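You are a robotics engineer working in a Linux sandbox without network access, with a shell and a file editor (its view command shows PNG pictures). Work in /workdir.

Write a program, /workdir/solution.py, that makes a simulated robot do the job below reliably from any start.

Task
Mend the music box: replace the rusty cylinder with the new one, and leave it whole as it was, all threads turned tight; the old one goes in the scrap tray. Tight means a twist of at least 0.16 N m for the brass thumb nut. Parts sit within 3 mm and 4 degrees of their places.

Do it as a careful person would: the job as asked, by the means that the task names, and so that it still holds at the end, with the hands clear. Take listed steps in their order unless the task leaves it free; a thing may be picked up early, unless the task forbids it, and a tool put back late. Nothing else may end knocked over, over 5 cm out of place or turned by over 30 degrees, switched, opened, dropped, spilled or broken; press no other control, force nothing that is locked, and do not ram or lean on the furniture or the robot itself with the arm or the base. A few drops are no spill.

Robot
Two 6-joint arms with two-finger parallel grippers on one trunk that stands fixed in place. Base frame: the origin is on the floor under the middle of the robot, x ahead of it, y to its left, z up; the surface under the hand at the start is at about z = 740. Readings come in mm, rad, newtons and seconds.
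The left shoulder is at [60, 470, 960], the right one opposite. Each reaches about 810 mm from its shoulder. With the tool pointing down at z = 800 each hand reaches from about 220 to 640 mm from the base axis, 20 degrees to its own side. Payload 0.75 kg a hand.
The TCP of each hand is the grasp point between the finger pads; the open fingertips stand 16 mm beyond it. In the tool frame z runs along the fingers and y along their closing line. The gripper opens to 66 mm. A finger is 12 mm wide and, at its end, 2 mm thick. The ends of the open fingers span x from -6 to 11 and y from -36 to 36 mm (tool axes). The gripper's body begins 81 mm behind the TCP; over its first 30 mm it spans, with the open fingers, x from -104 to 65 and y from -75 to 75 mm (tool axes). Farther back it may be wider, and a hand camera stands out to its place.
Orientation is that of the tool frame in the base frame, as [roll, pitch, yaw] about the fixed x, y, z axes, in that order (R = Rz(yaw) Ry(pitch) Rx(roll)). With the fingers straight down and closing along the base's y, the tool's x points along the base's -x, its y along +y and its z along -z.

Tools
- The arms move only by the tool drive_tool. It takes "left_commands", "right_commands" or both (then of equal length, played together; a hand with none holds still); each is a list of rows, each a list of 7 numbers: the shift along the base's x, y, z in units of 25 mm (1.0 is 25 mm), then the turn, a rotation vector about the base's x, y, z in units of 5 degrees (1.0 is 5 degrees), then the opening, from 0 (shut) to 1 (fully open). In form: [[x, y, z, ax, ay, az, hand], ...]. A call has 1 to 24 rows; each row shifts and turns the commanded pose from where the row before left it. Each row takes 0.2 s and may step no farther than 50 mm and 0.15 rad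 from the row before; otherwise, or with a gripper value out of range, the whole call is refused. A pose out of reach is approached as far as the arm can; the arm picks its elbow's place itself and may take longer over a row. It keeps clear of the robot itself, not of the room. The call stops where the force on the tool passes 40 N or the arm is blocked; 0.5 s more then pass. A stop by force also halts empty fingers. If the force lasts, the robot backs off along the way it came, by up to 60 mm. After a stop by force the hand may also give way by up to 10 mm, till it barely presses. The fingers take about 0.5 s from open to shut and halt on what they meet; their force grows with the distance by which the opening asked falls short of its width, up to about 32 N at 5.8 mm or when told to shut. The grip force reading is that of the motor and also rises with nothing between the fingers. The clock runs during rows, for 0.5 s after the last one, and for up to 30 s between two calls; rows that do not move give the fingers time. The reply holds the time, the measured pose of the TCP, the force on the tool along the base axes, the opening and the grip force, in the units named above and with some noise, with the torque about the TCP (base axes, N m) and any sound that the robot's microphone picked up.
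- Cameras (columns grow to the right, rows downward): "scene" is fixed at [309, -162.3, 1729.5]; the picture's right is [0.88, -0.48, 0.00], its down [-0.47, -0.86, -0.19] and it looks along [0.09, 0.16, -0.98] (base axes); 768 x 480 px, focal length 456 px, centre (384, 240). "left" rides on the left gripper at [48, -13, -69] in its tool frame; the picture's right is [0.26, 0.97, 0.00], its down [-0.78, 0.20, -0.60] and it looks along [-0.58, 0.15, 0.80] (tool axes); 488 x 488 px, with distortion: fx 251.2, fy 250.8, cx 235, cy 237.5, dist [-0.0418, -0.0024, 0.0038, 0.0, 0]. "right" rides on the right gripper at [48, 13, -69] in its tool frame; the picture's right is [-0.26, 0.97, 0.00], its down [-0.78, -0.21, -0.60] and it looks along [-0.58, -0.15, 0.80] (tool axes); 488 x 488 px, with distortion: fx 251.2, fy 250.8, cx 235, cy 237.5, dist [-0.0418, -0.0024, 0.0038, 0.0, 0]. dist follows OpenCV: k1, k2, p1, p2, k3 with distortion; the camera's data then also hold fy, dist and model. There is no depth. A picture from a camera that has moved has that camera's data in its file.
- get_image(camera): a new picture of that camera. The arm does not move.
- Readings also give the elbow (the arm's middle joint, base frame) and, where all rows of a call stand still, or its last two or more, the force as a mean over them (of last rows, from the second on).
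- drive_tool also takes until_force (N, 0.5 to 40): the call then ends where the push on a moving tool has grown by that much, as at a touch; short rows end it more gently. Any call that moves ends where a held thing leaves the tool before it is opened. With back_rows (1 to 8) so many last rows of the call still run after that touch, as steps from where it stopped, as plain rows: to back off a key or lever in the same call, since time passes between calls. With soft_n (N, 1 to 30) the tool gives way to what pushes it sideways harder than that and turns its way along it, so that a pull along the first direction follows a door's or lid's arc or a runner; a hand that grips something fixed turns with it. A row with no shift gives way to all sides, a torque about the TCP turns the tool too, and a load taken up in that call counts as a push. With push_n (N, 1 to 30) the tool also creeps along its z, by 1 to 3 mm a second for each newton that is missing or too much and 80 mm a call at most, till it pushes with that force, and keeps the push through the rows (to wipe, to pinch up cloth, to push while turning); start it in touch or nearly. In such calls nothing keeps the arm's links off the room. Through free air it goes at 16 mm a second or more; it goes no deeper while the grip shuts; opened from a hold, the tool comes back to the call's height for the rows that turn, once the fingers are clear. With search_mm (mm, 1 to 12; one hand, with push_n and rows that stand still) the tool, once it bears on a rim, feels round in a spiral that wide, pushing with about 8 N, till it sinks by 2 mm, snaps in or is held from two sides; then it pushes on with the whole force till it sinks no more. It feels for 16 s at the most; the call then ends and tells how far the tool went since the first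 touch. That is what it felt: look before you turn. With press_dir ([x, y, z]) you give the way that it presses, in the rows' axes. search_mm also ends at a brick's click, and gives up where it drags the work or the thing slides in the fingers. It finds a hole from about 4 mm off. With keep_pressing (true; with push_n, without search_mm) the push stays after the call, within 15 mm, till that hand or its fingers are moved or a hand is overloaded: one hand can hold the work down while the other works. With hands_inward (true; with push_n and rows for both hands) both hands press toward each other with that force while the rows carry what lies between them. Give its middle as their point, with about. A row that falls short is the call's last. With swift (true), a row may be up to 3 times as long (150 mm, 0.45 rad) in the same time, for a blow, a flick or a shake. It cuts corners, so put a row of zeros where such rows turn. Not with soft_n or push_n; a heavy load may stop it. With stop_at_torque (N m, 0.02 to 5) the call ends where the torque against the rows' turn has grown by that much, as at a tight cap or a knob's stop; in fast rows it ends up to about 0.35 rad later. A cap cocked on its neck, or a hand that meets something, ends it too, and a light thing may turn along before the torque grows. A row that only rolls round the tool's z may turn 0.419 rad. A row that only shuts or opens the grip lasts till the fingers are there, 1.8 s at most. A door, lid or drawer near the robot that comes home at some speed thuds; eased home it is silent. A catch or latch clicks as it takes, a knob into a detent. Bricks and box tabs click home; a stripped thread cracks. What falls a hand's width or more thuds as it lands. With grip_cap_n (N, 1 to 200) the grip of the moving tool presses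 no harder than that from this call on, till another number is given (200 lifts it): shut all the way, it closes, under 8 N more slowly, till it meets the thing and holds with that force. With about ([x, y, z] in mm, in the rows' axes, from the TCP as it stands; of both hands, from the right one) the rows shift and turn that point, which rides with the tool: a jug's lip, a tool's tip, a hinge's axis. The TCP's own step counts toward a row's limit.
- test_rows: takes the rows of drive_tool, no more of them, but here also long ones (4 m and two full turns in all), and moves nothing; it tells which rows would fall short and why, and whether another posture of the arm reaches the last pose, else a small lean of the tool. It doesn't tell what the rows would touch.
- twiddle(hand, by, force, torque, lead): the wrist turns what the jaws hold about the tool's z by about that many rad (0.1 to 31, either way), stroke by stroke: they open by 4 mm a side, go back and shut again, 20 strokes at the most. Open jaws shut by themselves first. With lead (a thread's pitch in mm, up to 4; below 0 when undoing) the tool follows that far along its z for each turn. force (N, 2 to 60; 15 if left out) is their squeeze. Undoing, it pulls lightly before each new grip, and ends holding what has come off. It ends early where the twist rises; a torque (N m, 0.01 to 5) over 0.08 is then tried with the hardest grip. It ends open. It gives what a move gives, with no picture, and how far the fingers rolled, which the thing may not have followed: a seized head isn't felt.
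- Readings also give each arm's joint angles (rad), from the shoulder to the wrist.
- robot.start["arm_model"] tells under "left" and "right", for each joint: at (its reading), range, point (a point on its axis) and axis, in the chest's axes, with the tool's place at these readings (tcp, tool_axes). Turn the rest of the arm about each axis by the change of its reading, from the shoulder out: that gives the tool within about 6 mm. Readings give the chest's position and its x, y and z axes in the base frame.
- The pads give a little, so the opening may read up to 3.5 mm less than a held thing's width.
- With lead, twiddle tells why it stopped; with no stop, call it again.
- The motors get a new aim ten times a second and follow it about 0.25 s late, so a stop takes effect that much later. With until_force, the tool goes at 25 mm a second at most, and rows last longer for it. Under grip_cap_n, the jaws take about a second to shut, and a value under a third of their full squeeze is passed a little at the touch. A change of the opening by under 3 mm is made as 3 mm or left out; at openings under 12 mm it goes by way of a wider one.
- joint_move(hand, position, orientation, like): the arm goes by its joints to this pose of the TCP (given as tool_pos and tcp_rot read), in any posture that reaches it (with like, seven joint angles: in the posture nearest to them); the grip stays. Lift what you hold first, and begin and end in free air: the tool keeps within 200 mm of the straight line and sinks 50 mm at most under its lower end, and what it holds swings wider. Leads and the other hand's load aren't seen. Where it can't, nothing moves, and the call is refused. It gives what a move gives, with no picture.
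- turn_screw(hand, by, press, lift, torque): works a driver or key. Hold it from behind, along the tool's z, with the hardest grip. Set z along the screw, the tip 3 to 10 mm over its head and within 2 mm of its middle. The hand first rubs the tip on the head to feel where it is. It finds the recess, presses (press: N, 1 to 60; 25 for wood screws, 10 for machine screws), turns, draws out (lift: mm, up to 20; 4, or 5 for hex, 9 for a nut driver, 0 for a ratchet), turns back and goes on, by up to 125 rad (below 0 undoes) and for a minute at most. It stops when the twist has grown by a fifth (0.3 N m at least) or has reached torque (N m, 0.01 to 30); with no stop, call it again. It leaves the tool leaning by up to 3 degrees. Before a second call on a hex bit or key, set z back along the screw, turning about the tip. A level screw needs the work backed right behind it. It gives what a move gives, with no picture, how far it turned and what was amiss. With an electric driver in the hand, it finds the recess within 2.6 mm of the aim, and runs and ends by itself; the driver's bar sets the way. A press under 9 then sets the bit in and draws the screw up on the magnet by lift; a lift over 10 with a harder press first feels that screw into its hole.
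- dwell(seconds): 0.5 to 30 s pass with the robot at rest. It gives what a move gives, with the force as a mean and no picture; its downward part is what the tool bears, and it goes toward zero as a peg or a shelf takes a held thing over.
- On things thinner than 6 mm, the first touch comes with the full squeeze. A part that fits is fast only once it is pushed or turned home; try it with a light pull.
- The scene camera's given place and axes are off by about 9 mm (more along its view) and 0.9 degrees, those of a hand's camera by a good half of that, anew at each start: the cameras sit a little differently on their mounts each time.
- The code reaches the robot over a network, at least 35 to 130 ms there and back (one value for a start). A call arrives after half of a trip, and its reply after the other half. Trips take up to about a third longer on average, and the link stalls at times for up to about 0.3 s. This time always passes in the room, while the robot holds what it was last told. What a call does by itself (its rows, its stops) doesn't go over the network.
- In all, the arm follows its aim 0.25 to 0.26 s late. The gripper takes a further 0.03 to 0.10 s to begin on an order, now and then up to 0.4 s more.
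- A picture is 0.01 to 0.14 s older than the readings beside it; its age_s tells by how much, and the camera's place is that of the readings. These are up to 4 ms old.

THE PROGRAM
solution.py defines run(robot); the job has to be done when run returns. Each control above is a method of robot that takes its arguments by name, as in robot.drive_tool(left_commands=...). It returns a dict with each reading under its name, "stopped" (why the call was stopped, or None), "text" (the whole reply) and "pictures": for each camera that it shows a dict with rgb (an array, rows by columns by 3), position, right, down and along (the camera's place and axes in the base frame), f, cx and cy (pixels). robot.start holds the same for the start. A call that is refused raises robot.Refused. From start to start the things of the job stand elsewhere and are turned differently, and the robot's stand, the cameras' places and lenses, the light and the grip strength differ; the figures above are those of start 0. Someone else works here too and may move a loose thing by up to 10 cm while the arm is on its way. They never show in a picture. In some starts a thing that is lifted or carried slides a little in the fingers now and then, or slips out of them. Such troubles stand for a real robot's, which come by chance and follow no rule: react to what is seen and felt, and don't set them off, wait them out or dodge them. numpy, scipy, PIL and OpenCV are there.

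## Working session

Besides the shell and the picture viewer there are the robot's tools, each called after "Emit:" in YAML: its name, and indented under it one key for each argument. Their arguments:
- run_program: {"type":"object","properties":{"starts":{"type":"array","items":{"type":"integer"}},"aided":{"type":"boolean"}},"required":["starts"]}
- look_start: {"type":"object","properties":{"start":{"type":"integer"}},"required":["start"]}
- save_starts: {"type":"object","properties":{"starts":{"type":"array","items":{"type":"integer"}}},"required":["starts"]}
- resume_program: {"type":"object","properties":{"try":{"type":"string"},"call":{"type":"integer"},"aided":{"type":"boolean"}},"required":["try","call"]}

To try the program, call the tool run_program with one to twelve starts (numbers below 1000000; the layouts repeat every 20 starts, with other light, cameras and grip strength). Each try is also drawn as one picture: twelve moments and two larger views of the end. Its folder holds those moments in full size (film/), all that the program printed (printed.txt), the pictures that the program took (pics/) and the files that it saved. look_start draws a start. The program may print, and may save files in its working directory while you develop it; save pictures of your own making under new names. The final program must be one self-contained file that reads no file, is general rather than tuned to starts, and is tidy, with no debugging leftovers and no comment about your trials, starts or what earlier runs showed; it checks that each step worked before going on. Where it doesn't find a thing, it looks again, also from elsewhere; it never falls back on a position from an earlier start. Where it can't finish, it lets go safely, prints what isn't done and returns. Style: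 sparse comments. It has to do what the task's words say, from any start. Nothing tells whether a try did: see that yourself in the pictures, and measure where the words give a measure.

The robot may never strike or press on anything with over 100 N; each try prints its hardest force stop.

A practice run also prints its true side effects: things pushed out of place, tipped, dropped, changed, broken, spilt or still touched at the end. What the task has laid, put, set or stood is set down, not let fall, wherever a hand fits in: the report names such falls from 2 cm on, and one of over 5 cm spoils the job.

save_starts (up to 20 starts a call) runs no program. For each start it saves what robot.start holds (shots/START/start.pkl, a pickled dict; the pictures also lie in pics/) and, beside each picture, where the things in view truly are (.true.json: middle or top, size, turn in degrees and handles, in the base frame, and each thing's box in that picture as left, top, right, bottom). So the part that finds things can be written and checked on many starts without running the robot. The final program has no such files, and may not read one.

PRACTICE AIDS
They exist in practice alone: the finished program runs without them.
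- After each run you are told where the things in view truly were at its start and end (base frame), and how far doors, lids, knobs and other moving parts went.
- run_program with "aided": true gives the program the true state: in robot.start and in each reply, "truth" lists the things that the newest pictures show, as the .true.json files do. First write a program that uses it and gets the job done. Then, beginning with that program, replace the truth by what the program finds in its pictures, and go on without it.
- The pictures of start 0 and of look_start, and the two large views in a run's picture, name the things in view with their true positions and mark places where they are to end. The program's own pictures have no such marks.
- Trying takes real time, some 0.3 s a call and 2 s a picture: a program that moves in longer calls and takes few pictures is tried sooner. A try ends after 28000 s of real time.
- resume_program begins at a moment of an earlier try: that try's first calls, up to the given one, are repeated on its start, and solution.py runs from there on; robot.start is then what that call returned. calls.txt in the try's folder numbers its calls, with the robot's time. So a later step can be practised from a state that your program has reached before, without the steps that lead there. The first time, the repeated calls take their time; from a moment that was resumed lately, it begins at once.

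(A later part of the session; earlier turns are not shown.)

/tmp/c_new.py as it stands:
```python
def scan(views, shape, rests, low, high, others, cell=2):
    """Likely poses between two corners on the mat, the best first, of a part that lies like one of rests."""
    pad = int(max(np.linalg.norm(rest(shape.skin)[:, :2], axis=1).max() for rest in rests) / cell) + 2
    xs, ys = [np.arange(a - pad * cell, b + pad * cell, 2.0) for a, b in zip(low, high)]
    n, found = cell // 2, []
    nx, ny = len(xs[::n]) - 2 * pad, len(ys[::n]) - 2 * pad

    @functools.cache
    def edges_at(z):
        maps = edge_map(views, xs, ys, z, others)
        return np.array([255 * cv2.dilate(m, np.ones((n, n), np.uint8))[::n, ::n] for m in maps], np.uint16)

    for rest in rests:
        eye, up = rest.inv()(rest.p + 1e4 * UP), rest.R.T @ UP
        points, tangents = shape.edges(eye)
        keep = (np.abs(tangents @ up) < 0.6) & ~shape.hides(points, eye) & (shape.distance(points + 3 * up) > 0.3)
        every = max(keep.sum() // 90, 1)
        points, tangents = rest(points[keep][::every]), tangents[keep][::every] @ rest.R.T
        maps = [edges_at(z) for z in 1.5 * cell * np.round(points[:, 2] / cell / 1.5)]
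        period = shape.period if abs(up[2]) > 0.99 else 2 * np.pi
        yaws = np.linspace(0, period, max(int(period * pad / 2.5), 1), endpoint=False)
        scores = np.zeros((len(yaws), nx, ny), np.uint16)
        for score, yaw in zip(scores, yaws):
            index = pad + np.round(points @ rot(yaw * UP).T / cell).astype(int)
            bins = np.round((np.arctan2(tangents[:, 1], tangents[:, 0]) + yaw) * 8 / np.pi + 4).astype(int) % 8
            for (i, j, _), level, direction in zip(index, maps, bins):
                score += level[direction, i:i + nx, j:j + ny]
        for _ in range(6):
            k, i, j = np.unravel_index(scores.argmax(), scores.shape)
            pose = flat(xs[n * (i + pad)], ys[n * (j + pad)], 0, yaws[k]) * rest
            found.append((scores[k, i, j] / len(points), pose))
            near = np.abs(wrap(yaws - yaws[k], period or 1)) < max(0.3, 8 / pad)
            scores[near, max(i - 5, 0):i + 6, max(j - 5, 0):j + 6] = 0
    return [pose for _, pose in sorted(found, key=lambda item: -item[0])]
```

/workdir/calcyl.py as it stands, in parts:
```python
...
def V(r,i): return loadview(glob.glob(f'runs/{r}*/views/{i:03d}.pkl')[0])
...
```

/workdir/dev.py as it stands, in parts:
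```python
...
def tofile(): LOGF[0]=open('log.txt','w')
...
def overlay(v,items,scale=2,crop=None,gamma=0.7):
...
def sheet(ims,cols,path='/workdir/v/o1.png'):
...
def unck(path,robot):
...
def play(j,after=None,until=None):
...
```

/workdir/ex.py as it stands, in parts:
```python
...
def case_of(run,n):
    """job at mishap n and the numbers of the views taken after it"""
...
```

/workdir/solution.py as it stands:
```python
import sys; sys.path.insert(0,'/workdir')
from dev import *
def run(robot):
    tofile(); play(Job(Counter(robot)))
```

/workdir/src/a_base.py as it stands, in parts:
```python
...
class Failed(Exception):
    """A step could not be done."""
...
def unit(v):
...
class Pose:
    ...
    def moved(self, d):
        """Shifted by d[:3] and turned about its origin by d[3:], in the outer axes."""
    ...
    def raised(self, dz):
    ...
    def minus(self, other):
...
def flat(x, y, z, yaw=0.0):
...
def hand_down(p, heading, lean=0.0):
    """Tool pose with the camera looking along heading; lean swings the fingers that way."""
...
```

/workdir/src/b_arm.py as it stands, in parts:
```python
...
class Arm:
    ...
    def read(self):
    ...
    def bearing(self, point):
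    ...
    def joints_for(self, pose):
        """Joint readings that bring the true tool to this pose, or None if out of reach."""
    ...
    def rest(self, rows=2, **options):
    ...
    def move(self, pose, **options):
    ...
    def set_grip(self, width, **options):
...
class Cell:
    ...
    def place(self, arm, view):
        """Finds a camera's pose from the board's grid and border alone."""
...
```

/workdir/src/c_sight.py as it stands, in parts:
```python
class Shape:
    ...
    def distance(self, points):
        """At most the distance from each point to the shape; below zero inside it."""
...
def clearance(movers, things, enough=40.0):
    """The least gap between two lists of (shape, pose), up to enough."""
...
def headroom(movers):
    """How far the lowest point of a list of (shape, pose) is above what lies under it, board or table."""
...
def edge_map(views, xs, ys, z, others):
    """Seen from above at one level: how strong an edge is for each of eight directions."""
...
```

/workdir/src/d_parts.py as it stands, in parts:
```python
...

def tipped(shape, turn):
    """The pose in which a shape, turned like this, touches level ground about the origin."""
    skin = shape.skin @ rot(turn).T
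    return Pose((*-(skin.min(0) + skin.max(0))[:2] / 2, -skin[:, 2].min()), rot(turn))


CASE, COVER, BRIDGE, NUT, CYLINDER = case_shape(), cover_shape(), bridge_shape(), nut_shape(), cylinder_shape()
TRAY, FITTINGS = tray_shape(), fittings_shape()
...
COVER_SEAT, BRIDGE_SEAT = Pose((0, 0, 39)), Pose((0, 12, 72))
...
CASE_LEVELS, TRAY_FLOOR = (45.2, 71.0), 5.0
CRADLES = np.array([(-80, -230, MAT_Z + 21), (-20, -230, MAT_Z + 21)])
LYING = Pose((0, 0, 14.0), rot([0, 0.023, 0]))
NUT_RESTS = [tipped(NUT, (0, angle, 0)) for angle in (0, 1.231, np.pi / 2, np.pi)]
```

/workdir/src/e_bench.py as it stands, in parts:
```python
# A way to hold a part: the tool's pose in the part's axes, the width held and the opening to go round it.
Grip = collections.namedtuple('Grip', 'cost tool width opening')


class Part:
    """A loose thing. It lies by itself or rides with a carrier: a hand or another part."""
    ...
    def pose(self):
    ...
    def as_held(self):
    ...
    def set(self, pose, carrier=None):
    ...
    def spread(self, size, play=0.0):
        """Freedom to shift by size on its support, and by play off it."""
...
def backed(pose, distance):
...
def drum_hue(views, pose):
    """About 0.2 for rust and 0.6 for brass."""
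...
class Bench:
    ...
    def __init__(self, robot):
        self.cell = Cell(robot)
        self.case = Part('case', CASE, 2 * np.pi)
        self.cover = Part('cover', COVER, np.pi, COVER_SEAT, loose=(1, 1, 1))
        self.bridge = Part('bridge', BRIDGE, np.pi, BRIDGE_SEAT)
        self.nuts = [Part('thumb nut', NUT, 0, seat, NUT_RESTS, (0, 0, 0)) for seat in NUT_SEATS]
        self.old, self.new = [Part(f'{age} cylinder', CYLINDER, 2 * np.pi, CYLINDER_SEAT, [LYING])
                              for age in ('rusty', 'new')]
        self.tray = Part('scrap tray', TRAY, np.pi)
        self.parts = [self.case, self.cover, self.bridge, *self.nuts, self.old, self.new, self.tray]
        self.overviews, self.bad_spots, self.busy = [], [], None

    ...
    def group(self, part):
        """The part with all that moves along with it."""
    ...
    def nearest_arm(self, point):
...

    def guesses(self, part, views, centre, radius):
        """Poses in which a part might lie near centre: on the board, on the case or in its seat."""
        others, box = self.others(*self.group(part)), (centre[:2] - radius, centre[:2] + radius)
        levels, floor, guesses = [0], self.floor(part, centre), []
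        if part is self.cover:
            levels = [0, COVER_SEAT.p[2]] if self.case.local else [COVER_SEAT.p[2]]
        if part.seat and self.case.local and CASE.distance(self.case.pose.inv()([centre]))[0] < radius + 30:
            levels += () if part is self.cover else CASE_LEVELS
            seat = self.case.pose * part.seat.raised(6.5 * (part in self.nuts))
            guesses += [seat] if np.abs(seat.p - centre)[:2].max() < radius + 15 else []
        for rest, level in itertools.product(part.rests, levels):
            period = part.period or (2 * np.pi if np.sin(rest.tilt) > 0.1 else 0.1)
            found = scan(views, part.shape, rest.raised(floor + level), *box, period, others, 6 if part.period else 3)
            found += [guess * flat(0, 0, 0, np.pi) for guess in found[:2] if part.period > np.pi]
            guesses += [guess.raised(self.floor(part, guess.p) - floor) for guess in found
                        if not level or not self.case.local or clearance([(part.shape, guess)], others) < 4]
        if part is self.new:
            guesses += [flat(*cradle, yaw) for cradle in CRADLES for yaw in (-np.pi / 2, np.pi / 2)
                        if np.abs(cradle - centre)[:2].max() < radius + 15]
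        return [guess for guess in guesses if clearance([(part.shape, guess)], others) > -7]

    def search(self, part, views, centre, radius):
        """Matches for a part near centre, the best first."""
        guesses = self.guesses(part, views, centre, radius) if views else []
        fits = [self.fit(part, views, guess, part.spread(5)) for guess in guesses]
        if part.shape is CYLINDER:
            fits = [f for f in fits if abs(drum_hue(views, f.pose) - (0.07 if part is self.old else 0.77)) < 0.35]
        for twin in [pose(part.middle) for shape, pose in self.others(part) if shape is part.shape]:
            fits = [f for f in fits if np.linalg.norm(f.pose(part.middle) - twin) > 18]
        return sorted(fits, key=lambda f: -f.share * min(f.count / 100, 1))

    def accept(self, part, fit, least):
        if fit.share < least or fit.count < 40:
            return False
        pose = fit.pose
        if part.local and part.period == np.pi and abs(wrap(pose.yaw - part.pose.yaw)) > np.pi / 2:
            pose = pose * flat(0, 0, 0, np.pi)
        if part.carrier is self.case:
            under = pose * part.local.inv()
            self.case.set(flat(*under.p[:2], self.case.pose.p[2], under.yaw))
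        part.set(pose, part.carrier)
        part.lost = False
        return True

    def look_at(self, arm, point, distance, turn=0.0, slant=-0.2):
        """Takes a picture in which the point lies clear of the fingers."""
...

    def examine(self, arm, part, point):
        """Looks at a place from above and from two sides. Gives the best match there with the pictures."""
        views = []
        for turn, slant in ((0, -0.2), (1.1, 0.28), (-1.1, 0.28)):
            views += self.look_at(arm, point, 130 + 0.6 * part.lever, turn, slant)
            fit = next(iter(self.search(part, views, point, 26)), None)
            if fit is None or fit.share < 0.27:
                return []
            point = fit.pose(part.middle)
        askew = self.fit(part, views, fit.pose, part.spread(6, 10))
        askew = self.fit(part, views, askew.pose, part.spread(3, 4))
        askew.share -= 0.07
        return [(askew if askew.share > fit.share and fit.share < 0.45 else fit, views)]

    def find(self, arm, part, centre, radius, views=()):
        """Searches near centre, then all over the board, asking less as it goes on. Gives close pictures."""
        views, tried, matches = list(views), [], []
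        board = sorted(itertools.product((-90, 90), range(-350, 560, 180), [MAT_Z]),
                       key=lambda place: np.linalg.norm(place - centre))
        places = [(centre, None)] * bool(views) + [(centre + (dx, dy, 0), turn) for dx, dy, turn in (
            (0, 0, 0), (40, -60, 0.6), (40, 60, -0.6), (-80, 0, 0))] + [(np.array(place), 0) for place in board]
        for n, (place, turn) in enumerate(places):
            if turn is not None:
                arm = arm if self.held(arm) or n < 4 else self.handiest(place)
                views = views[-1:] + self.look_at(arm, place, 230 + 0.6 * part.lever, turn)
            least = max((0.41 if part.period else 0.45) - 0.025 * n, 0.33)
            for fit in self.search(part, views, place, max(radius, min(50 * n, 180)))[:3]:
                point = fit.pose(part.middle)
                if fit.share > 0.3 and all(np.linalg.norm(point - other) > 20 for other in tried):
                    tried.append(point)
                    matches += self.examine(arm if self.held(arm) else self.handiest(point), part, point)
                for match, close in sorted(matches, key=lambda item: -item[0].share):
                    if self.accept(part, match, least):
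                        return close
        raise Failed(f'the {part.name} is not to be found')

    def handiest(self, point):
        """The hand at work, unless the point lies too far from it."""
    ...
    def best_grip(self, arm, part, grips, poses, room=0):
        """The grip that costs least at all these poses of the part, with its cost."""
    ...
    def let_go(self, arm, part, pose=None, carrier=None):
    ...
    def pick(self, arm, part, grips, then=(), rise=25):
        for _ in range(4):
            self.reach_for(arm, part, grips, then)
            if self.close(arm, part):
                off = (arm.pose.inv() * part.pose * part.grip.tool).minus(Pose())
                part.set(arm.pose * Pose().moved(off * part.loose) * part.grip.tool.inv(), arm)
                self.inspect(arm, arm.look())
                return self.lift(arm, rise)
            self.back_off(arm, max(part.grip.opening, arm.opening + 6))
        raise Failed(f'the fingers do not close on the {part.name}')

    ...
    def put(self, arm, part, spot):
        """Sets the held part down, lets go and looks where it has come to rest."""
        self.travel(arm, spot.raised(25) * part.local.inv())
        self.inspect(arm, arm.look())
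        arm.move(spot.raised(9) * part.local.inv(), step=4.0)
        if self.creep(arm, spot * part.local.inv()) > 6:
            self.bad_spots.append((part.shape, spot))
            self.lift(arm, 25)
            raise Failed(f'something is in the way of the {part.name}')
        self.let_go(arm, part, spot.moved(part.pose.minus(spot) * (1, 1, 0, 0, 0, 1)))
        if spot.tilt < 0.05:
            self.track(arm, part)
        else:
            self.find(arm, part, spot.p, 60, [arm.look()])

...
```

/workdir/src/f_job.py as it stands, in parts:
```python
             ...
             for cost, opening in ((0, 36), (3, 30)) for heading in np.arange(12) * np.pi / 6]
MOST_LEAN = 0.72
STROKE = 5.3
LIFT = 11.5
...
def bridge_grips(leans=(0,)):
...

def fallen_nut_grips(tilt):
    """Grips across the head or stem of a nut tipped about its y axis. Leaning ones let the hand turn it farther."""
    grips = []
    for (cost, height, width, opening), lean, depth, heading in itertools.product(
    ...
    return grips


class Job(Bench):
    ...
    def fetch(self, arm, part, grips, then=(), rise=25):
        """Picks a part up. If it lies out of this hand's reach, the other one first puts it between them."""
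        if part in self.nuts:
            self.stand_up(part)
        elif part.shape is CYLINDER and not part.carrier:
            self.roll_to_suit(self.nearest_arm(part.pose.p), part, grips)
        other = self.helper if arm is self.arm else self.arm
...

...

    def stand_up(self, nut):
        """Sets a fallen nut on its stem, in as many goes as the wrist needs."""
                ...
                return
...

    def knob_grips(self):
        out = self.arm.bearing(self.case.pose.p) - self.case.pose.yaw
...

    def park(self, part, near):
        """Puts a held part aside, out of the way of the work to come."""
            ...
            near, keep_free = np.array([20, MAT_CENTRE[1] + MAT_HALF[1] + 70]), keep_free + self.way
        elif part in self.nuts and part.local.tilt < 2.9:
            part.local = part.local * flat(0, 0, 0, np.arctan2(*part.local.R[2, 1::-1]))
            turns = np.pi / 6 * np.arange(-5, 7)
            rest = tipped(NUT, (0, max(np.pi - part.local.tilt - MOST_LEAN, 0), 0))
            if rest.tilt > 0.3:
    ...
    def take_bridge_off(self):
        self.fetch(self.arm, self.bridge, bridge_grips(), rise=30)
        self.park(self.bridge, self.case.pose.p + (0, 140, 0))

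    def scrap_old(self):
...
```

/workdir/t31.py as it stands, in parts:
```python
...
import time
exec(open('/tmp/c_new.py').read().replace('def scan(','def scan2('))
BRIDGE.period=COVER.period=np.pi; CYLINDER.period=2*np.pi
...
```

View /workdir/v/o1.png

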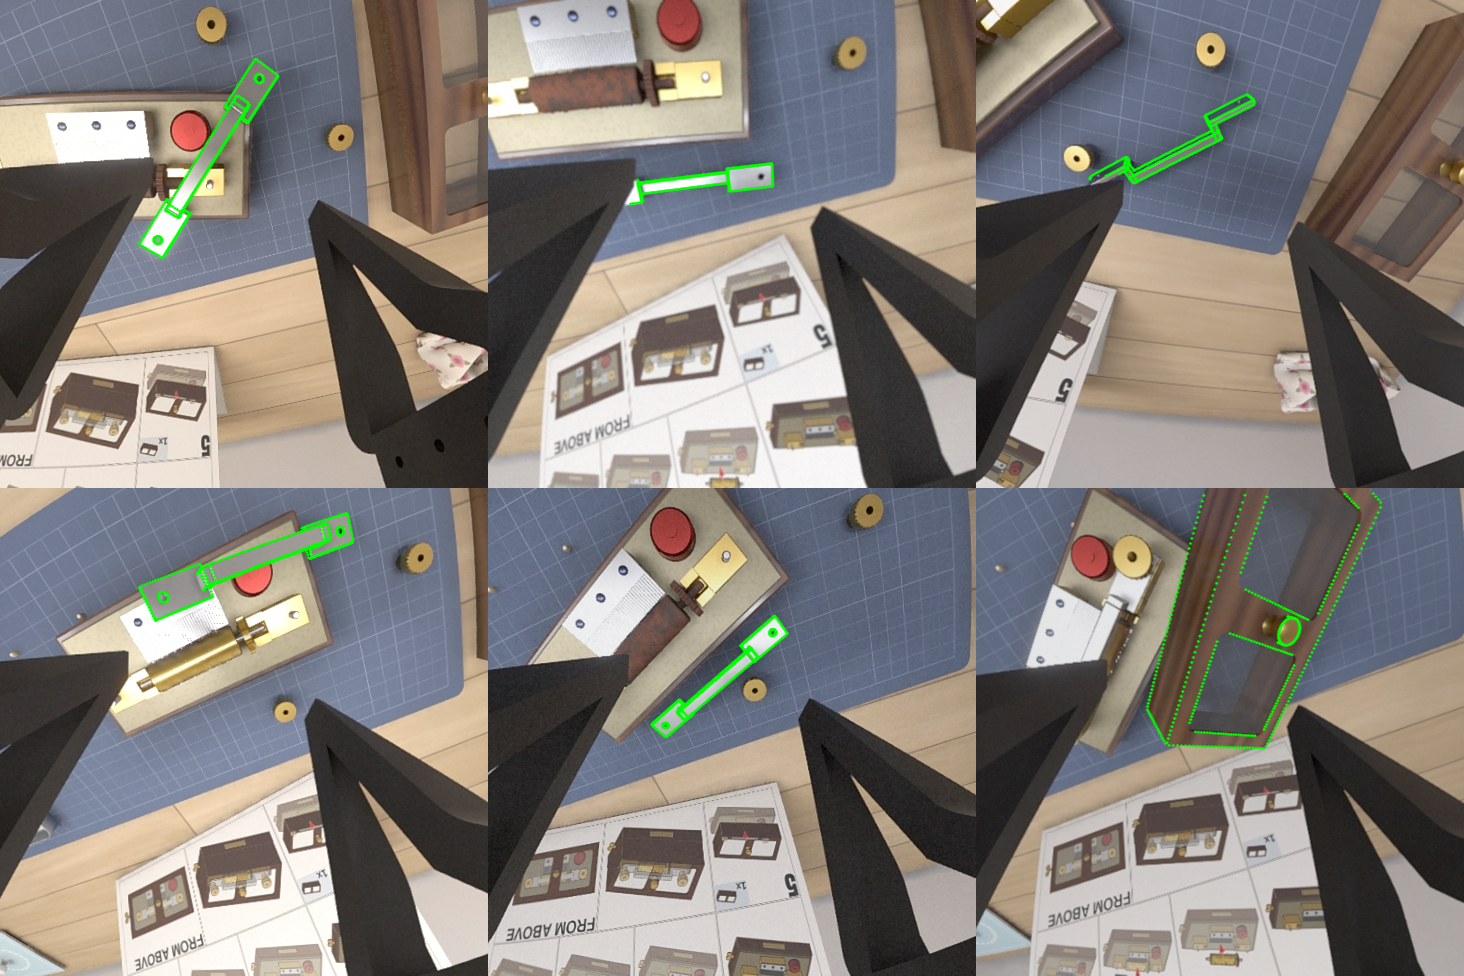

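```bash
cd /workdir; cat > ed.py <<'E'
def sub(f,a,b):
    f='/workdir/src/'+f if not f.startswith('/') else f
    s=open(f).read(); assert s.count(a)==1,(f,a[:60],s.count(a)); open(f,'w').write(s.replace(a,b))
def swap(f,start,end,b):
    f='/workdir/src/'+f; s=open(f).read(); assert s.count(start)==1,(start,s.count(start)); i=s.index(start); k=s.index(end,i+1) if end else len(s)
    open(f,'w').write(s[:i]+b+s[k:])
E
cp -r src src_bak041; python3 - <<'E'
from ed import *
new=open('/tmp/c_new.py').read()
new=new.replace("def scan(views, shape, rests, low, high, others, cell=2):","def scan(views, shape, rests, low, high, symmetry, others, cell=2):")
new=new.replace("period = shape.period if abs(up[2]) > 0.99 else 2 * np.pi","period = symmetry if abs(up[2]) > 0.99 else 2 * np.pi")
new=new.replace("""        maps = edge_map(views, xs, ys, z, others)
        return np.array([255 * cv2.dilate(m, np.ones((n, n), np.uint8))[::n, ::n] for m in maps], np.uint16)
""","""        maps = [cv2.dilate(m, np.ones((n, n)), anchor=(0, 0)) for m in edge_map(views, xs, ys, z, others)]
        return (255 * np.array(maps)[:, ::n, ::n]).astype(np.uint16)
""").replace("for _ in range(6):","for _ in range(6 if symmetry else 3):")
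swap('c_sight.py','def scan(',None,new)
swap('d_parts.py','def tipped(','CASE, COVER,','''def tipped(shape, roll=0.0, pitch=0.0):
    """The pose in which a shape, turned like this, touches level ground about the origin."""
    R = rot([0, pitch, 0]) @ rot([roll, 0, 0])
    skin = shape.skin @ R.T
    return Pose((*-(skin.min(0) + skin.max(0))[:2] / 2, -skin[:, 2].min()), R)


def leaning(shape, rolls, pitches, highest):
    """Poses in which a fallen shape might lie on or against other things."""
    poses = [tipped(shape, *turn).raised(z) for *turn, z in itertools.product(rolls, pitches, range(0, 101, 20))]
    return [pose for pose in poses if pose(shape.skin)[:, 2].max() < highest]


''')
swap('d_parts.py','NUT_RESTS =',None,'''NUT_RESTS = [tipped(NUT, pitch=angle) for angle in (0, 1.231, np.pi / 2, np.pi)]
BRIDGE_RESTS = [Pose(), tipped(BRIDGE, 1.883), tipped(BRIDGE, np.pi)]
LEANING = {BRIDGE: leaning(BRIDGE, (0, 1.883, -1.883, np.pi), (0, 0.2, 0.4, 0.6), 110),
           CYLINDER: leaning(CYLINDER, [0], (0, 0.25, -0.25, 0.5, -0.5), 115),
           COVER: leaning(COVER, 0.2 * np.arange(-4, 5), (0, 0.17, 0.34, 0.5), 195)}
''')
f='e_bench.py'
sub(f,"""# A way to hold a part: the tool's pose in the part's axes, the width held and the opening to go round it.
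Grip = collections.namedtuple('Grip', 'cost tool width opening')
""","""# A way to hold a part: the tool's pose in the part's axes, the width held, the opening to go round it,
# and how the closing pads will turn the part.
Grip = collections.namedtuple('Grip', 'cost tool width opening skew', defaults=[Pose()])
""")
sub(f,"Part('bridge', BRIDGE, np.pi, BRIDGE_SEAT)","Part('bridge', BRIDGE, np.pi, BRIDGE_SEAT, BRIDGE_RESTS)")
sub(f,"Pose().moved(off * part.loose) * part.grip.tool.inv(), arm)","Pose().moved(off * part.loose) * part.grip.skew * part.grip.tool.inv(), arm)")
swap(f,'    def guesses(','    def accept(','''    def guesses(self, part, views, centre, radius):
        """Level poses in which a part might lie near centre: on the board, on the case or in its seat."""
        others, box = self.others(*self.group(part)), (centre[:2] - radius, centre[:2] + radius)
        levels, floor, guesses = [0], self.floor(part, centre), []
        if part is self.cover:
            levels = [0, COVER_SEAT.p[2]] if self.case.local else [COVER_SEAT.p[2]]
        if part.seat and self.case.local and CASE.distance(self.case.pose.inv()([centre]))[0] < radius + 30:
            levels += CASE_LEVELS if part in self.nuts else ()
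            seat = self.case.pose * part.seat.raised(6.5 * (part in self.nuts))
            guesses += [seat] if np.abs(seat.p - centre)[:2].max() < radius + 15 else []
        for level in levels:
            found = scan(views, part.shape, [rest.raised(floor + level) for rest in part.rests], *box, part.period,
                         others)[:12]
            found += [guess * flat(0, 0, 0, np.pi) for guess in found[:2] if part.period > np.pi]
            guesses += [guess.raised(self.floor(part, guess.p) - floor) for guess in found
                        if not level or not self.case.local or clearance([(part.shape, guess)], others) < 4]
        if part is self.new:
            guesses += [flat(*cradle, yaw) for cradle in CRADLES for yaw in (-np.pi / 2, np.pi / 2)
                        if np.abs(cradle - centre)[:2].max() < radius + 15]
        return [guess for guess in guesses if clearance([(part.shape, guess)], others) > -7]

    def search_askew(self, part, views, centre, radius, hints):
        """Matches for a part that leans on something. As they are free to turn, they count for a little less."""
        things, fits = self.things(part), []

        def gap(pose):
            return min(clearance([(part.shape, pose)], things), headroom([(part.shape, pose)]))

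        found = scan(views[-1:], part.shape, [pose.raised(MAT_Z) for pose in LEANING[part.shape]],
                     centre[:2] - radius, centre[:2] + radius, part.period, self.others(part), 4)
        found = [guess for guess in found[:50] if abs(gap(guess)) < 16][:10]
        for guess in [*hints, *found, *(guess * flat(0, 0, 0, np.pi) for guess in found[:3] if part.period > np.pi)]:
            sight = unit(views[-1].pose.p - guess(part.middle))
            across = unit(np.cross(sight, guess.R[:, 0]))
            fit = self.fit(part, views, guess, (5, 5, 12, 0.15 * (part.shape is not CYLINDER), 0.12, 0.05),
                           Pose(guess(part.middle), np.c_[np.cross(across, sight), across, sight]))
            fit.share -= 0.05
            fits += [fit] if abs(gap(fit.pose)) < 7 else []
        return fits

    def search(self, part, views, centre, radius, hints=()):
        """Matches for a part near centre, the best first."""
        guesses = self.guesses(part, views, centre, radius) if views else []
        fits = [self.fit(part, views, guess, part.spread(5)) for guess in guesses]
        if views and part.local and part.shape in LEANING and all(f.share < 0.47 for f in fits):
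            fits += self.search_askew(part, views, centre, min(radius, 130), hints)
        if part.shape is CYLINDER:
            fits = [f for f in fits if abs(drum_hue(views, f.pose) - (0.07 if part is self.old else 0.77)) < 0.35]
        for twin in [pose(part.middle) for shape, pose in self.others(part) if shape is part.shape]:
            fits = [f for f in fits if np.linalg.norm(f.pose(part.middle) - twin) > 18]
        return sorted(fits, key=lambda f: -f.share * min(f.count / 100, 1))

''')
swap(f,'    def examine(','    def find(','''    def examine(self, arm, part, fit):
        """Looks at a match from above and from two sides. Gives the best match there with the pictures."""
        views = []
        for turn, slant in ((0, -0.2), (1.1, 0.28), (-1.1, 0.28)):
            point = fit.pose(part.middle)
            views += self.look_at(arm, point, 130 + 0.6 * part.lever, turn, slant)
            fit = next(iter(self.search(part, views, point, 26, [fit.pose])), None)
            if fit is None or fit.share < 0.27:
                return []
        askew = self.fit(part, views, fit.pose, part.spread(6, 10))
        askew = self.fit(part, views, askew.pose, part.spread(3, 4))
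        askew.share -= 0.07
        return [(askew if askew.share > fit.share and fit.share < 0.45 else fit, views)]

''')
sub(f,"self.handiest(point), part, point)","self.handiest(point), part, fit)")
sub('f_job.py',"rest = tipped(NUT, (0, max(np.pi - part.local.tilt - MOST_LEAN, 0), 0))","rest = tipped(NUT, pitch=max(np.pi - part.local.tilt - MOST_LEAN, 0))")
E
cat > t32.py <<'E'
from ex import *
import time,dev
dev.LOGF[0]=open('/tmp/log','w')
print=builtins.print
print({k:len(v) for k,v in zip('bridge cyl cover'.split(),LEANING.values())})
for r,n in (('041_start411',1),('039_start240',1),('039_start244',2),('039_start250',4),('039_start252',1),('039_start243',6),('039_start243',3),('039_start243',2),('039_start243',5),('039_start250',3),('039_start241',1),('039_start246',1)):
    j,first=case_of(r,n); part=[p for p in j.parts if p.lost][0]; c=part.pose(part.middle)*(1,1,0)+746*UP
    for k,rad in ((1,130),(2,130)):
        vs=[V(r,first+i) for i in range(k)]; t0=time.time(); F=j.search(part,vs,c,rad)
        print(r,part.name,k,'%.1fs'%(time.time()-t0),[('%.2f'%f.share,f.pose(part.middle).round().tolist(),round(np.degrees(f.pose.tilt))) for f in F[:2]])
E
python3 t32.py
```

```text
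{'bridge': 40, 'cyl': 19, 'cover': 79}
041_start411 bridge 1 6.2s [('0.53', [15.0, 272.0, 814.0], 11), ('0.47', [12.0, 275.0, 814.0], 17)]
041_start411 bridge 2 7.4s [('0.49', [15.0, 272.0, 814.0], 12), ('0.49', [15.0, 272.0, 814.0], 12)]
039_start240 bridge 1 2.3s [('0.64', [111.0, 198.0, 758.0], 180), ('0.52', [109.0, 184.0, 758.0], 180)]
039_start240 bridge 2 3.6s [('0.59', [111.0, 198.0, 758.0], 180), ('0.44', [109.0, 184.0, 758.0], 180)]
039_start244 bridge 1 2.3s [('0.57', [79.0, 276.0, 755.0], 108), ('0.45', [82.0, 273.0, 755.0], 108)]
039_start244 bridge 2 3.9s [('0.55', [79.0, 276.0, 755.0], 108), ('0.44', [82.0, 273.0, 755.0], 108)]
039_start250 bridge 1 2.4s [('0.54', [41.0, 196.0, 758.0], 0), ('0.54', [41.0, 185.0, 758.0], 0)]
039_start250 bridge 2 6.4s [('0.30', [-5.0, 158.0, 830.0], 0), ('0.26', [15.0, 145.0, 835.0], 108)]
039_start252 bridge 1 2.5s [('0.65', [87.0, 138.0, 758.0], 0), ('0.50', [90.0, 131.0, 758.0], 0)]
039_start252 bridge 2 3.9s [('0.64', [87.0, 138.0, 758.0], 0), ('0.50', [90.0, 132.0, 758.0], 0)]
039_start243 cover 1 8.9s [('0.60', [58.0, 178.0, 811.0], 24), ('0.60', [58.0, 178.0, 811.0], 24)]
039_start243 cover 2 12.2s [('0.60', [58.0, 178.0, 811.0], 24), ('0.60', [58.0, 178.0, 811.0], 24)]
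039_start243 new cylinder 1 3.4s [('0.46', [-24.0, 64.0, 830.0], 2), ('0.46', [-24.0, 63.0, 829.0], 1)]
039_start243 new cylinder 2 4.8s [('0.51', [-24.0, 64.0, 830.0], 2), ('0.51', [-24.0, 64.0, 830.0], 2)]
039_start243 rusty cylinder 1 1.4s [('0.51', [-71.0, -128.0, 760.0], 1), ('0.48', [-71.0, -128.0, 760.0], 1)]
039_start243 rusty cylinder 2 2.2s [('0.52', [-71.0, -128.0, 760.0], 1), ('0.49', [-71.0, -127.0, 760.0], 1)]
039_start243 thumb nut 1 2.9s [('0.66', [48.0, 85.0, 805.0], 0), ('0.35', [57.0, 80.0, 803.0], 71)]
039_start243 thumb nut 2 5.3s [('0.61', [48.0, 85.0, 805.0], 0), ('0.26', [53.0, 83.0, 805.0], 180)]
039_start250 new cylinder 1 4.0s [('0.46', [-136.0, -16.0, 760.0], 1), ('0.41', [-136.0, -17.0, 760.0], 1)]
039_start250 new cylinder 2 4.7s [('0.46', [-136.0, -16.0, 760.0], 1), ('0.42', [-136.0, -16.0, 760.0], 2)]
039_start241 thumb nut 1 2.6s [('0.46', [133.0, -5.0, 759.0], 90), ('0.43', [-26.0, 75.0, 828.0], 71)]
039_start241 thumb nut 2 4.2s [('0.44', [133.0, -4.0, 759.0], 90), ('0.43', [-26.0, 75.0, 828.0], 71)]
039_start246 cover 1 8.6s [('0.42', [130.0, 453.0, 824.0], 49), ('0.32', [34.0, 175.0, 831.0], 0)]
039_start246 cover 2 7.8s [('0.17', [38.0, 179.0, 831.0], 0), ('0.16', [113.0, 439.0, 792.0], 0)]
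```

```bash
cd /workdir; cat > t33.py <<'E'
from ex import *
import time,dev
dev.LOGF[0]=open('/tmp/log','w')
print=builtins.print
print([len(s.points) for s in (BRIDGE,COVER,CYLINDER,NUT,TRAY)])
j,first=case_of('039_start250',4); part=j.bridge; c=part.pose(part.middle)*(1,1,0)+746*UP
F=j.search(part,[V('039_start250',first)],c,130); print([('%.2f'%f.share,f.count,f.pose(part.middle).round().tolist()) for f in F[:6]])
import collections
C=collections.defaultdict(list)
for d in glob.glob('runs/041*/log.txt'):
    L=open(d).read().split('\n')
    for i,l in enumerate(L):
        if l.startswith('! examine'):
            m=re.match(r'! examine (.*) n(\d+) (\S+)',l)
            if float(m[3])>.4: C[m[1]].append(int(m[2]))
print({k:(min(v),max(v)) for k,v in C.items()})
j,first=case_of('039_start246',1); part=j.cover; v=V('039_start246',first); c=np.array([110,400,746.])
ims=[]
for rests in ([tipped(COVER,np.pi/2)],[tipped(COVER,2.74)]):
    G=scan([v],COVER,[r.raised(746) for r in rests],c[:2]-130,c[:2]+130,np.pi,j.others(part))
    F=sorted([j.fit(part,[v],g,part.spread(6,6)) for g in G],key=lambda f:-f.share); print([('%.2f'%f.share,f.count,f.pose(part.middle).round().tolist(),round(np.degrees(f.pose.tilt))) for f in F[:3]])
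    ims.append(overlay(v,[(COVER,F[0].pose)],1))
sheet(ims,2)
E
python3 t33.py
```

```text
[654, 674, 262, 235, 142]
[('0.54', 110, [41.0, 196.0, 758.0]), ('0.54', 112, [41.0, 185.0, 758.0]), ('0.32', 404, [-3.0, 158.0, 830.0]), ('0.17', 374, [8.0, 289.0, 755.0]), ('0.14', 327, [-1.0, 289.0, 755.0]), ('0.53', 23, [43.0, 111.0, 758.0])]
{'scrap tray': (328, 352), 'new cylinder': (840, 1001), 'cover': (1082, 1237), 'rusty cylinder': (930, 930), 'thumb nut': (519, 647)}
[('0.38', 339, [237.0, 271.0, 806.0], 89), ('0.38', 186, [238.0, 364.0, 805.0], 90), ('0.35', 296, [216.0, 342.0, 807.0], 90)]
[('0.70', 212, [112.0, 436.0, 791.0], 151), ('0.44', 212, [113.0, 435.0, 790.0], 152), ('0.39', 214, [126.0, 435.0, 781.0], 155)]
```

View /workdir/v/o1.png

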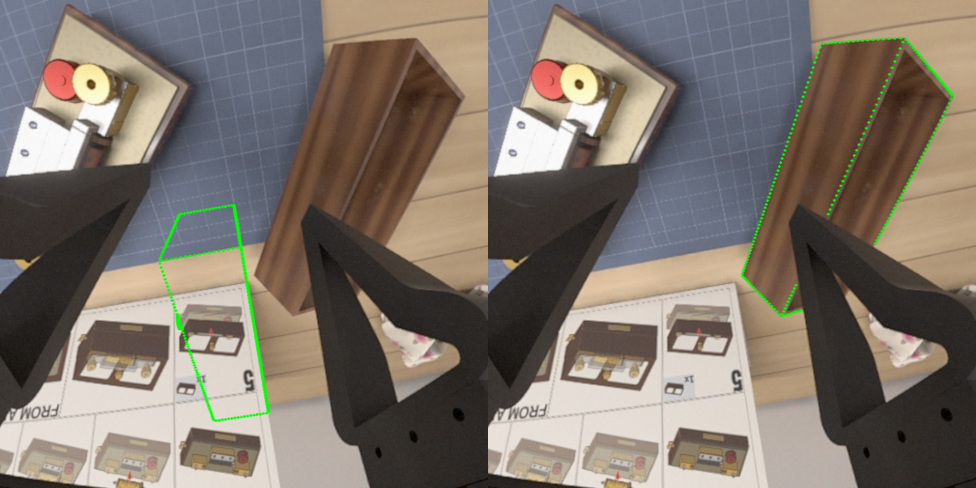

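```bash
cd /workdir; python3 - <<'E'
from ed import *
f='e_bench.py'
swap(f,'    def search(self','    def accept(','''    def search(self, part, views, centre, radius, hints=()):
        """Matches for a part near centre, the best first, one for each place."""
        def merit(fit):
            return fit.share * min(fit.count / (0.45 * len(part.shape.points)), 1)

        guesses = self.guesses(part, views, centre, radius) if views else []
        fits = [self.fit(part, views, guess, part.spread(5)) for guess in guesses]
        if views and part.local and part.shape in LEANING and all(merit(f) < 0.47 for f in fits):
            fits += self.search_askew(part, views, centre, min(radius, 130), hints)
        if part.shape is CYLINDER:
            fits = [f for f in fits if abs(drum_hue(views, f.pose) - (0.07 if part is self.old else 0.77)) < 0.35]
        taken, matches = [pose(part.middle) for shape, pose in self.others(part) if shape is part.shape], []
        for fit in sorted(fits, key=merit, reverse=True):
            if all(np.linalg.norm(fit.pose(part.middle) - point) > 18 for point in taken):
                taken.append(fit.pose(part.middle))
                matches.append(fit)
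        return matches

''')
sub(f,"""        self.let_go(arm, part, spot.moved(part.pose.minus(spot) * (1, 1, 0, 0, 0, 1)))
""","""        part.set(spot.moved(part.pose.minus(spot) * (1, 1, 0, 0, 0, 1)))
        if part is self.bridge and spot.tilt > 0.05:
            # The loosened fingers draw the tilted bridge past its balance.
            arm.set_grip(part.grip.opening)
            arm.move(arm.pose.moved(-13 * unit(arm.pose.R[:, 2] * (1, 1, 0))), step=4.0)
        self.let_go(arm, part)
""")
f='f_job.py'
sub(f,"MOST_LEAN = 0.72\n","MOST_LEAN, MOST_SIDE_LEAN = 0.72, 0.62\n")
sub(f,"def fallen_nut_grips(tilt):",'''def fallen_bridge_grips(pose):
    """Grips round the beam from the side that is up, also shifted or leaning to keep clear of other things."""
    quarter, grips = np.round(np.arctan2(*pose.R[2, 1:]) * 2 / np.pi), []
    width = 8.2 if quarter % 2 else 11.4
    for x, lean, skew, depth, (cost, room), heading in itertools.product(
            (0, -12, 12, -24, 24), (0, -0.2, 0.2, -0.4, 0.4), (0, -0.22, 0.22), (9, 12, 14), ((0, 18), (3, 9)),
            (0, np.pi)):
        beam = Pose((x, 0, 19.4), rot([-quarter * np.pi / 2, 0, 0])) * hand_down((0, 0, 0), heading, lean)
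        tool = backed(beam * Pose(R=rot([skew, 0, 0])), depth)
        cost += abs(x) / 2.5 + 5 * abs(lean) + 25 * abs(skew) + depth - 9
        grips.append(Grip(cost, tool, width, width + room, backed(beam, depth).inv() * tool))
    return grips


def fallen_nut_grips(tilt):''')
sub(f,"""        if part in self.nuts:
            self.stand_up(part)
        elif part.shape is CYLINDER and not part.carrier:
""","""        if part.shape is not CYLINDER:
            self.stand_up(part)
        elif not part.carrier:
""")
swap(f,"    def stand_up(","    def knob_grips(",'''    def fallen_grips(self, part):
        """Grips for a nut or the bridge if it lies so that it cannot be taken as usual."""
        tilt = part.pose.tilt
        if part is self.bridge:
            usual = self.best_grip(self.nearest_arm(part.pose.p), part, bridge_grips(), [part.pose])[0]
            return fallen_bridge_grips(part.pose) if not part.carrier and (tilt > 0.1 or usual > 8) else []
        if tilt < 0.3:
            return []
        heading = np.arctan2(*part.pose.R[1::-1, 2]) if tilt < 2.9 else self.arm.bearing(part.pose.p)
        part.set(Pose(part.pose.p, rot(heading * UP) @ rot([0, tilt, 0])))
        spins = [flat(0, 0, 0, spin) for spin in np.arange(8 if tilt > 2.9 else 1) * np.pi / 4]
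        return [grip._replace(tool=spin * grip.tool) for grip in fallen_nut_grips(tilt) for spin in spins]

    def stand_up(self, part):
        """Sets a fallen part upright and in the clear, in as many goes as the wrist needs."""
        for _ in range(6):
            grips = self.fallen_grips(part)
            if not grips:
                return
            arm = min(self.cell.arms,
                      key=lambda arm: self.best_grip(arm, part, grips, [part.pose])[0] + 8 * (arm is self.helper))
            self.pick(arm, part, grips)
            self.park(part, part.pose.p)
        raise Failed(f'the fallen {part.name} does not stand up')

''')
sub(f,"""        elif part in self.nuts and part.local.tilt < 2.9:
""","""        elif part is self.bridge and part.local.tilt < 2.2:
            roll = np.arctan2(*-part.local.R[2, 1:])
            part.grip = part.grip._replace(opening=part.grip.width + 7)
            turns = np.pi / 6 * np.arange(-5, 7)
            rest = tipped(BRIDGE, roll - np.sign(roll) * MOST_SIDE_LEAN).raised(9 * (abs(roll) > 2.3))
            holds = [(arm, [part.as_held._replace(tool=part.local.inv() * Pose((0, 0, -30)))])]
        elif part in self.nuts and part.local.tilt < 2.9:
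""")
sub(f,"""        self.fetch(self.arm, self.bridge, bridge_grips(), rise=30)
        self.park(self.bridge, self.case.pose.p + (0, 140, 0))
""","""        self.fetch(self.arm, self.bridge, bridge_grips(), rise=30)
        self.park(self.bridge, self.case.pose.p + (0, 140, 0))
""")
E
sed -i 's/            holds = \[(arm, \[part.as_held._replace(tool=part.local.inv() \* Pose((0, 0, -30)))\])\]\n//' src/f_job.py
python3 - <<'E'
from ed import *
sub('f_job.py',"            holds = [(arm, [part.as_held._replace(tool=part.local.inv() * Pose((0, 0, -30)))])]\n","")
E
cat > t34.py <<'E'
from ex import *
import time,dev
dev.LOGF[0]=open('/tmp/log','w')
print=builtins.print
for r,n in (('041_start411',1),('039_start240',1),('039_start244',2),('039_start250',4),('039_start252',1),('039_start241',1)):
    j,first=case_of(r,n); part=[p for p in j.parts if p.lost][0]; c=part.pose(part.middle)*(1,1,0)+746*UP
    F=j.search(part,[V(r,first)],c,130); j.accept(part,F[0],.3)
    t0=time.time(); G=j.fallen_grips(part)
    print(r,part.name,'%.2f'%F[0].share,part.pose(part.middle).round(),round(np.degrees(part.pose.tilt)),len(G))
    R=[(*j.best_grip(arm,part,G,[part.pose]),arm) for arm in j.cell.arms]
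    for cost,g,arm in R: print('   ',arm.name,'%.1f %.1f'%(cost,g.cost),g.tool.p.round(1),g.opening,'tool tilt %.0f'%(180-np.degrees((part.pose*g.tool).tilt)),'%.1fs'%(time.time()-t0))
    cost,g,arm=min(R,key=lambda x:x[0]); part.grip=g; arm.q=arm.joints_for((part.pose*g.tool).raised(25)); part.carrier=arm; part.local=g.skew*g.tool.inv()
    j.put=lambda arm,part,spot: print('    spot',spot.p.round(),'tilt %.0f'%np.degrees(spot.tilt),'q',arm.joints_for(spot*part.local.inv()),'%.1fs'%(time.time()-t0))
    j.park(part,part.pose.p)
E
python3 t34.py
```

```text
041_start411 bridge 0.53 [ 15. 272. 814.] 11 900
    left 6.9 5.0 [ 0.   0.  33.4] 29.4 tool tilt 11 0.5s
    right inf 0.0 [ 0.   0.  28.4] 29.4 tool tilt 11 0.5s
    spot [130. 248. 746.] tilt 0 q [ 0.44  0.78  1.31  0.09  1.08 -1.16] 4.5s
039_start240 bridge 0.64 [111. 198. 758.] 180 900
    left 8.0 5.0 [0.  0.  5.4] 29.4 tool tilt 0 0.1s
    right inf 0.0 [ 0.   0.  10.4] 29.4 tool tilt 0 0.1s
    spot [ 71. 324. 777.] tilt 144 q [ 0.02  0.63  1.82  0.84  0.97 -0.65] 6.8s
039_start244 bridge 0.57 [ 79. 276. 755.] 108 900
    left 11.8 8.0 [ 0.  14.  19.4] 17.2 tool tilt 18 0.2s
    right inf 0.0 [ 0.   9.  19.4] 26.2 tool tilt 18 0.2s
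    spot [ 76. 313. 755.] tilt 54 q [-0.15  0.86  1.31  0.34  1.52 -1.16] 7.0s
039_start250 bridge 0.48 [-53. 235. 812.] 19 900
    left 0.9 0.0 [ 0.   0.  28.4] 29.4 tool tilt 19 0.1s
    right inf 0.0 [ 0.   0.  28.4] 29.4 tool tilt 19 0.1s
    spot [-134.  272.  746.] tilt 0 q [0.64 0.26 2.34 0.1  0.56 2.16] 4.0s
039_start252 bridge 0.65 [ 87. 138. 758.] 0 900
    left 7.8 5.5 [ 0.   2.  28.2] 29.4 tool tilt 13 0.6s
    right inf 0.0 [ 0.   0.  28.4] 29.4 tool tilt 0 0.6s
    spot [106. 308. 746.] tilt 0 q [ 0.16  0.5   1.89 -0.1   0.75  2.12] 5.1s
039_start241 thumb nut 0.46 [133.  -5. 759.] 90 56
    left inf 0.7 [-4.4  0.  28.6] 36 tool tilt 41 0.0s
    right inf 0.7 [-4.4  0.  28.6] 36 tool tilt 41 0.0sTraceback (most recent call last):
  File "/workdir/t34.py", line 14, in <module>
    j.park(part,part.pose.p)
                ^^^^^^^^^
  File "/workdir/src/e_bench.py", line 20, in pose
    return self.carrier.pose * self.local if self.carrier else self.local
           ^^^^^^^^^^^^^^^^^
  File "/workdir/src/b_arm.py", line 78, in pose
    return self.true_chain(self.q)[0]
           ~~~~~~~~~~~~~~~^^^^^^^^
  File "/workdir/src/b_arm.py", line 67, in true_chain
    lever = self.chain(q)[1][2] / 400
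            ~~~~~~~~~~^^^
  File "/workdir/src/b_arm.py", line 56, in chain
    for axis, point, angle in zip(self.axes, self.points, q - self.zero):
                                                          ~~^~~~~~~~~~~
TypeError: unsupported operand type(s) for -: 'NoneType' and 'float'
```

```bash
cd /workdir; python3 - <<'E'
from ed import *
f='f_job.py'
sub(f,"            self.stand_up(part)\n","            self.stand_up(part, grips)\n")
swap(f,"    def fallen_grips(","    def knob_grips(",'''    def fallen_grips(self, part):
        if part is self.bridge:
            return fallen_bridge_grips(part.pose)
        tilt = part.pose.tilt
        if 0.3 < tilt < 2.9:
            part.set(Pose(part.pose.p, rot(np.arctan2(*part.pose.R[1::-1, 2]) * UP) @ rot([0, tilt, 0])))
            spins = [(10 * abs(spin), spin) for spin in (0, -0.3, 0.3, -0.55, 0.55)]
        else:
            spins = [(0, spin) for spin in np.arange(8) * np.pi / 4]
        return [grip._replace(cost=grip.cost + cost, tool=flat(0, 0, 0, spin) * grip.tool)
                for grip in fallen_nut_grips(tilt) for cost, spin in spins]

    def best_arm(self, part, grips):
        """The least cost at which a hand can take a part, and that hand."""
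        return min(((self.best_grip(arm, part, grips, [part.pose])[0] + 4 * (arm is self.helper), arm)
                    for arm in self.cell.arms), key=lambda item: item[0])

    def stand_up(self, part, usual_grips):
        """Sets a fallen nut or bridge upright and in the clear, in as many goes as the wrist needs."""
        for goes in range(6):
            upright = part.pose.tilt < (0.1 if part is self.bridge else 0.3)
            if part.carrier or upright and (goes or self.best_arm(part, usual_grips)[0] < 12):
                return
            grips = self.fallen_grips(part)
            self.pick(self.best_arm(part, grips)[1], part, grips)
            self.park(part, part.pose.p)
        raise Failed(f'the fallen {part.name} does not stand up')

''')
E
python3 t34.py | tail -4
cat > sol_res.py <<'E'
import sys; sys.path.insert(0,'/workdir')
from dev import *
def run(robot):
    tofile(); r,n,after,until=open('/workdir/res.txt').read().split()
    j=unck(f'{r}*/ck_mishap{n}.pkl',robot)
    play(j,after,until)
E
cp sol_res.py solution.py; echo "041_start411 1 nut1 bridge" > res.txt; grep -H "checkpoint mishap1\|checkpoint mishap2\|checkpoint mishap4\|checkpoint mishap6" runs/039*/log.txt | cut -c6-80
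```

```text
039_start241 thumb nut 0.46 [133.  -5. 759.] 90 280
    left 36.6 28.6 [-11.5   3.5   9.5] 23 tool tilt 17 0.1s
    right inf 0.7 [-4.4  0.  28.6] 36 tool tilt 41 0.1s
    spot [126. 261. 752.] tilt 49 q [ 0.61  0.97  1.17 -0.8   1.32  2.07] 50.0s
039_start240/log.txt:== checkpoint mishap1 call 382 t 486.6
039_start241/log.txt:== checkpoint mishap1 call 344 t 458.9
039_start241/log.txt:== checkpoint mishap2 call 355 t 480.0
039_start241/log.txt:== checkpoint mishap4 call 355 t 480.0
039_start241/log.txt:== checkpoint mishap6 call 355 t 480.0
039_start243/log.txt:== checkpoint mishap1 call 198 t 267.4
039_start243/log.txt:== checkpoint mishap2 call 472 t 616.7
039_start243/log.txt:== checkpoint mishap4 call 643 t 812.6
039_start243/log.txt:== checkpoint mishap6 call 1085 t 1380.0
039_start244/log.txt:== checkpoint mishap1 call 59 t 97.3
039_start244/log.txt:== checkpoint mishap2 call 366 t 503.2
039_start245/log.txt:== checkpoint mishap1 call 57 t 96.2
039_start246/log.txt:== checkpoint mishap1 call 57 t 93.6
039_start250/log.txt:== checkpoint mishap1 call 308 t 416.9
039_start250/log.txt:== checkpoint mishap2 call 442 t 593.7
039_start250/log.txt:== checkpoint mishap4 call 617 t 801.8
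039_start252/log.txt:== checkpoint mishap1 call 312 t 451.6
039_start252/log.txt:== checkpoint mishap2 call 324 t 474.1
039_start252/log.txt:== checkpoint mishap4 call 324 t 474.1
039_start252/log.txt:== checkpoint mishap6 call 324 t 474.1
```

Emit:
resume_program:
  try: "041_start411"
  call: 363
  aided: true

```text
start 411: the program ran to its end; ended at 620 s after 81 calls; force stops 0; side effects: none; picture: runs/042_start411/film.png
truly, at the start (base frame, mm): walnut music box case middle [422.0, 77.0, 788.0], turned -106.0 degrees; new cylinder middle [341.0, -237.0, 760.0], turned -83.0 degrees; steel bridge middle [436.0, 84.0, 830.0], turned -106.0 degrees; glazed cover middle [425.0, 87.0, 832.0], turned -106.0 degrees; brass thumb nut middle [458.0, 163.0, 836.0], turned -106.0 degrees; brass thumb nut middle [414.0, 5.0, 836.0], turned -106.0 degrees; rusty cylinder middle [436.0, 84.0, 815.0], turned -106.0 degrees; scrap tray top [472.0, -264.0, 750.0], turned -89.0 degrees; blue craft board middle [385.0, -2.0, 755.0], turned -89.0 degrees; scrap tray middle [472.0, -264.0, 759.0], turned -89.0 degrees; music box leaflet middle [741.0, -45.0, 873.0], turned -99.0 degrees
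truly, at the end (base frame, mm): walnut music box case middle [376.0, 174.0, 788.0], turned -105.0 degrees; new cylinder middle [341.0, -236.0, 761.0], turned -83.0 degrees; steel bridge middle [511.0, 297.0, 758.0], turned -95.0 degrees; glazed cover middle [402.0, 511.0, 787.0], turned -174.0 degrees; brass thumb nut middle [414.0, 392.0, 759.0], turned 138.0 degrees; brass thumb nut middle [295.0, 296.0, 759.0], turned 150.0 degrees; rusty cylinder middle [391.0, 181.0, 815.0], turned -105.0 degrees; scrap tray top [472.0, -263.0, 750.0], turned -89.0 degrees; scrap tray middle [472.0, -263.0, 759.0], turned -89.0 degrees; blue craft board middle [384.0, -2.0, 755.0], turned -89.0 degrees; music box leaflet middle [741.0, -45.0, 873.0], turned -99.0 degrees; napkin middle [799.0, 636.0, 765.0], its own corners [[829.0, 727.0, 742.0], [777.0, 669.0, 750.0], [818.0, 518.0, 740.0], [869.0, 544.0, 788.0]], 18% lying open
done 444 620.1 cpu 29 MB 160
```

```bash
cd /workdir; cat solution.py; python3 digest.py 042 | cut -c1-600; echo "039_start240 1 nut1 bridge" > res.txt
```

```text
import sys; sys.path.insert(0,'/workdir')
from dev import *
def run(robot):
    tofile(); r,n,after,until=open('/workdir/res.txt').read().split()
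    j=unck(f'{r}*/ck_mishap{n}.pkl',robot)
    play(j,after,until)
===== 042_start411
bridge 444 FIND ex n1296 0.53 t12 ! found bridge [ 14.96 271.89 813.85] tilt 12 R R | 
```

Emit:
resume_program:
  try: "039_start240"
  call: 382
  aided: true

```text
start 240: the program ran to its end; ended at 943 s after 242 calls; force stops 0; side effects: none; picture: runs/043_start240/film.png
truly, at the start (base frame, mm): walnut music box case middle [416.0, 78.0, 788.0], turned -99.0 degrees; new cylinder middle [311.0, -214.0, 767.0], turned -90.0 degrees; steel bridge middle [429.0, 86.0, 830.0], turned -99.0 degrees; glazed cover middle [417.0, 88.0, 832.0], turned -99.0 degrees; brass thumb nut middle [443.0, 167.0, 836.0], turned -99.0 degrees; brass thumb nut middle [416.0, 5.0, 836.0], turned -99.0 degrees; rusty cylinder middle [429.0, 86.0, 815.0], turned -99.0 degrees; scrap tray top [476.0, -235.0, 750.0], turned -90.0 degrees; blue craft board middle [389.0, 26.0, 755.0], turned -90.0 degrees; scrap tray middle [476.0, -235.0, 759.0], turned -90.0 degrees
truly, at the end (base frame, mm): walnut music box case middle [371.0, 184.0, 788.0], turned -91.0 degrees; new cylinder middle [311.0, -214.0, 767.0], turned -90.0 degrees; steel bridge middle [540.0, 336.0, 755.0], turned 83.0 degrees; glazed cover middle [408.0, 551.0, 787.0], turned -168.0 degrees; brass thumb nut middle [420.0, 398.0, 759.0], turned 139.0 degrees; brass thumb nut middle [288.0, 288.0, 759.0], turned 150.0 degrees; rusty cylinder middle [383.0, 194.0, 815.0], turned -91.0 degrees; scrap tray top [476.0, -235.0, 750.0], turned -90.0 degrees; scrap tray middle [476.0, -235.0, 759.0], turned -90.0 degrees; blue craft board middle [389.0, 27.0, 755.0], turned -90.0 degrees; keepsake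 box middle [595.0, -550.0, 764.0], turned -90.0 degrees
! mishap in bridge Failed('the left hand cannot reach [144. 331. 784.]') call 593
FAILED in bridge Failed('the left hand cannot reach [144. 331. 785.]') call 599
```

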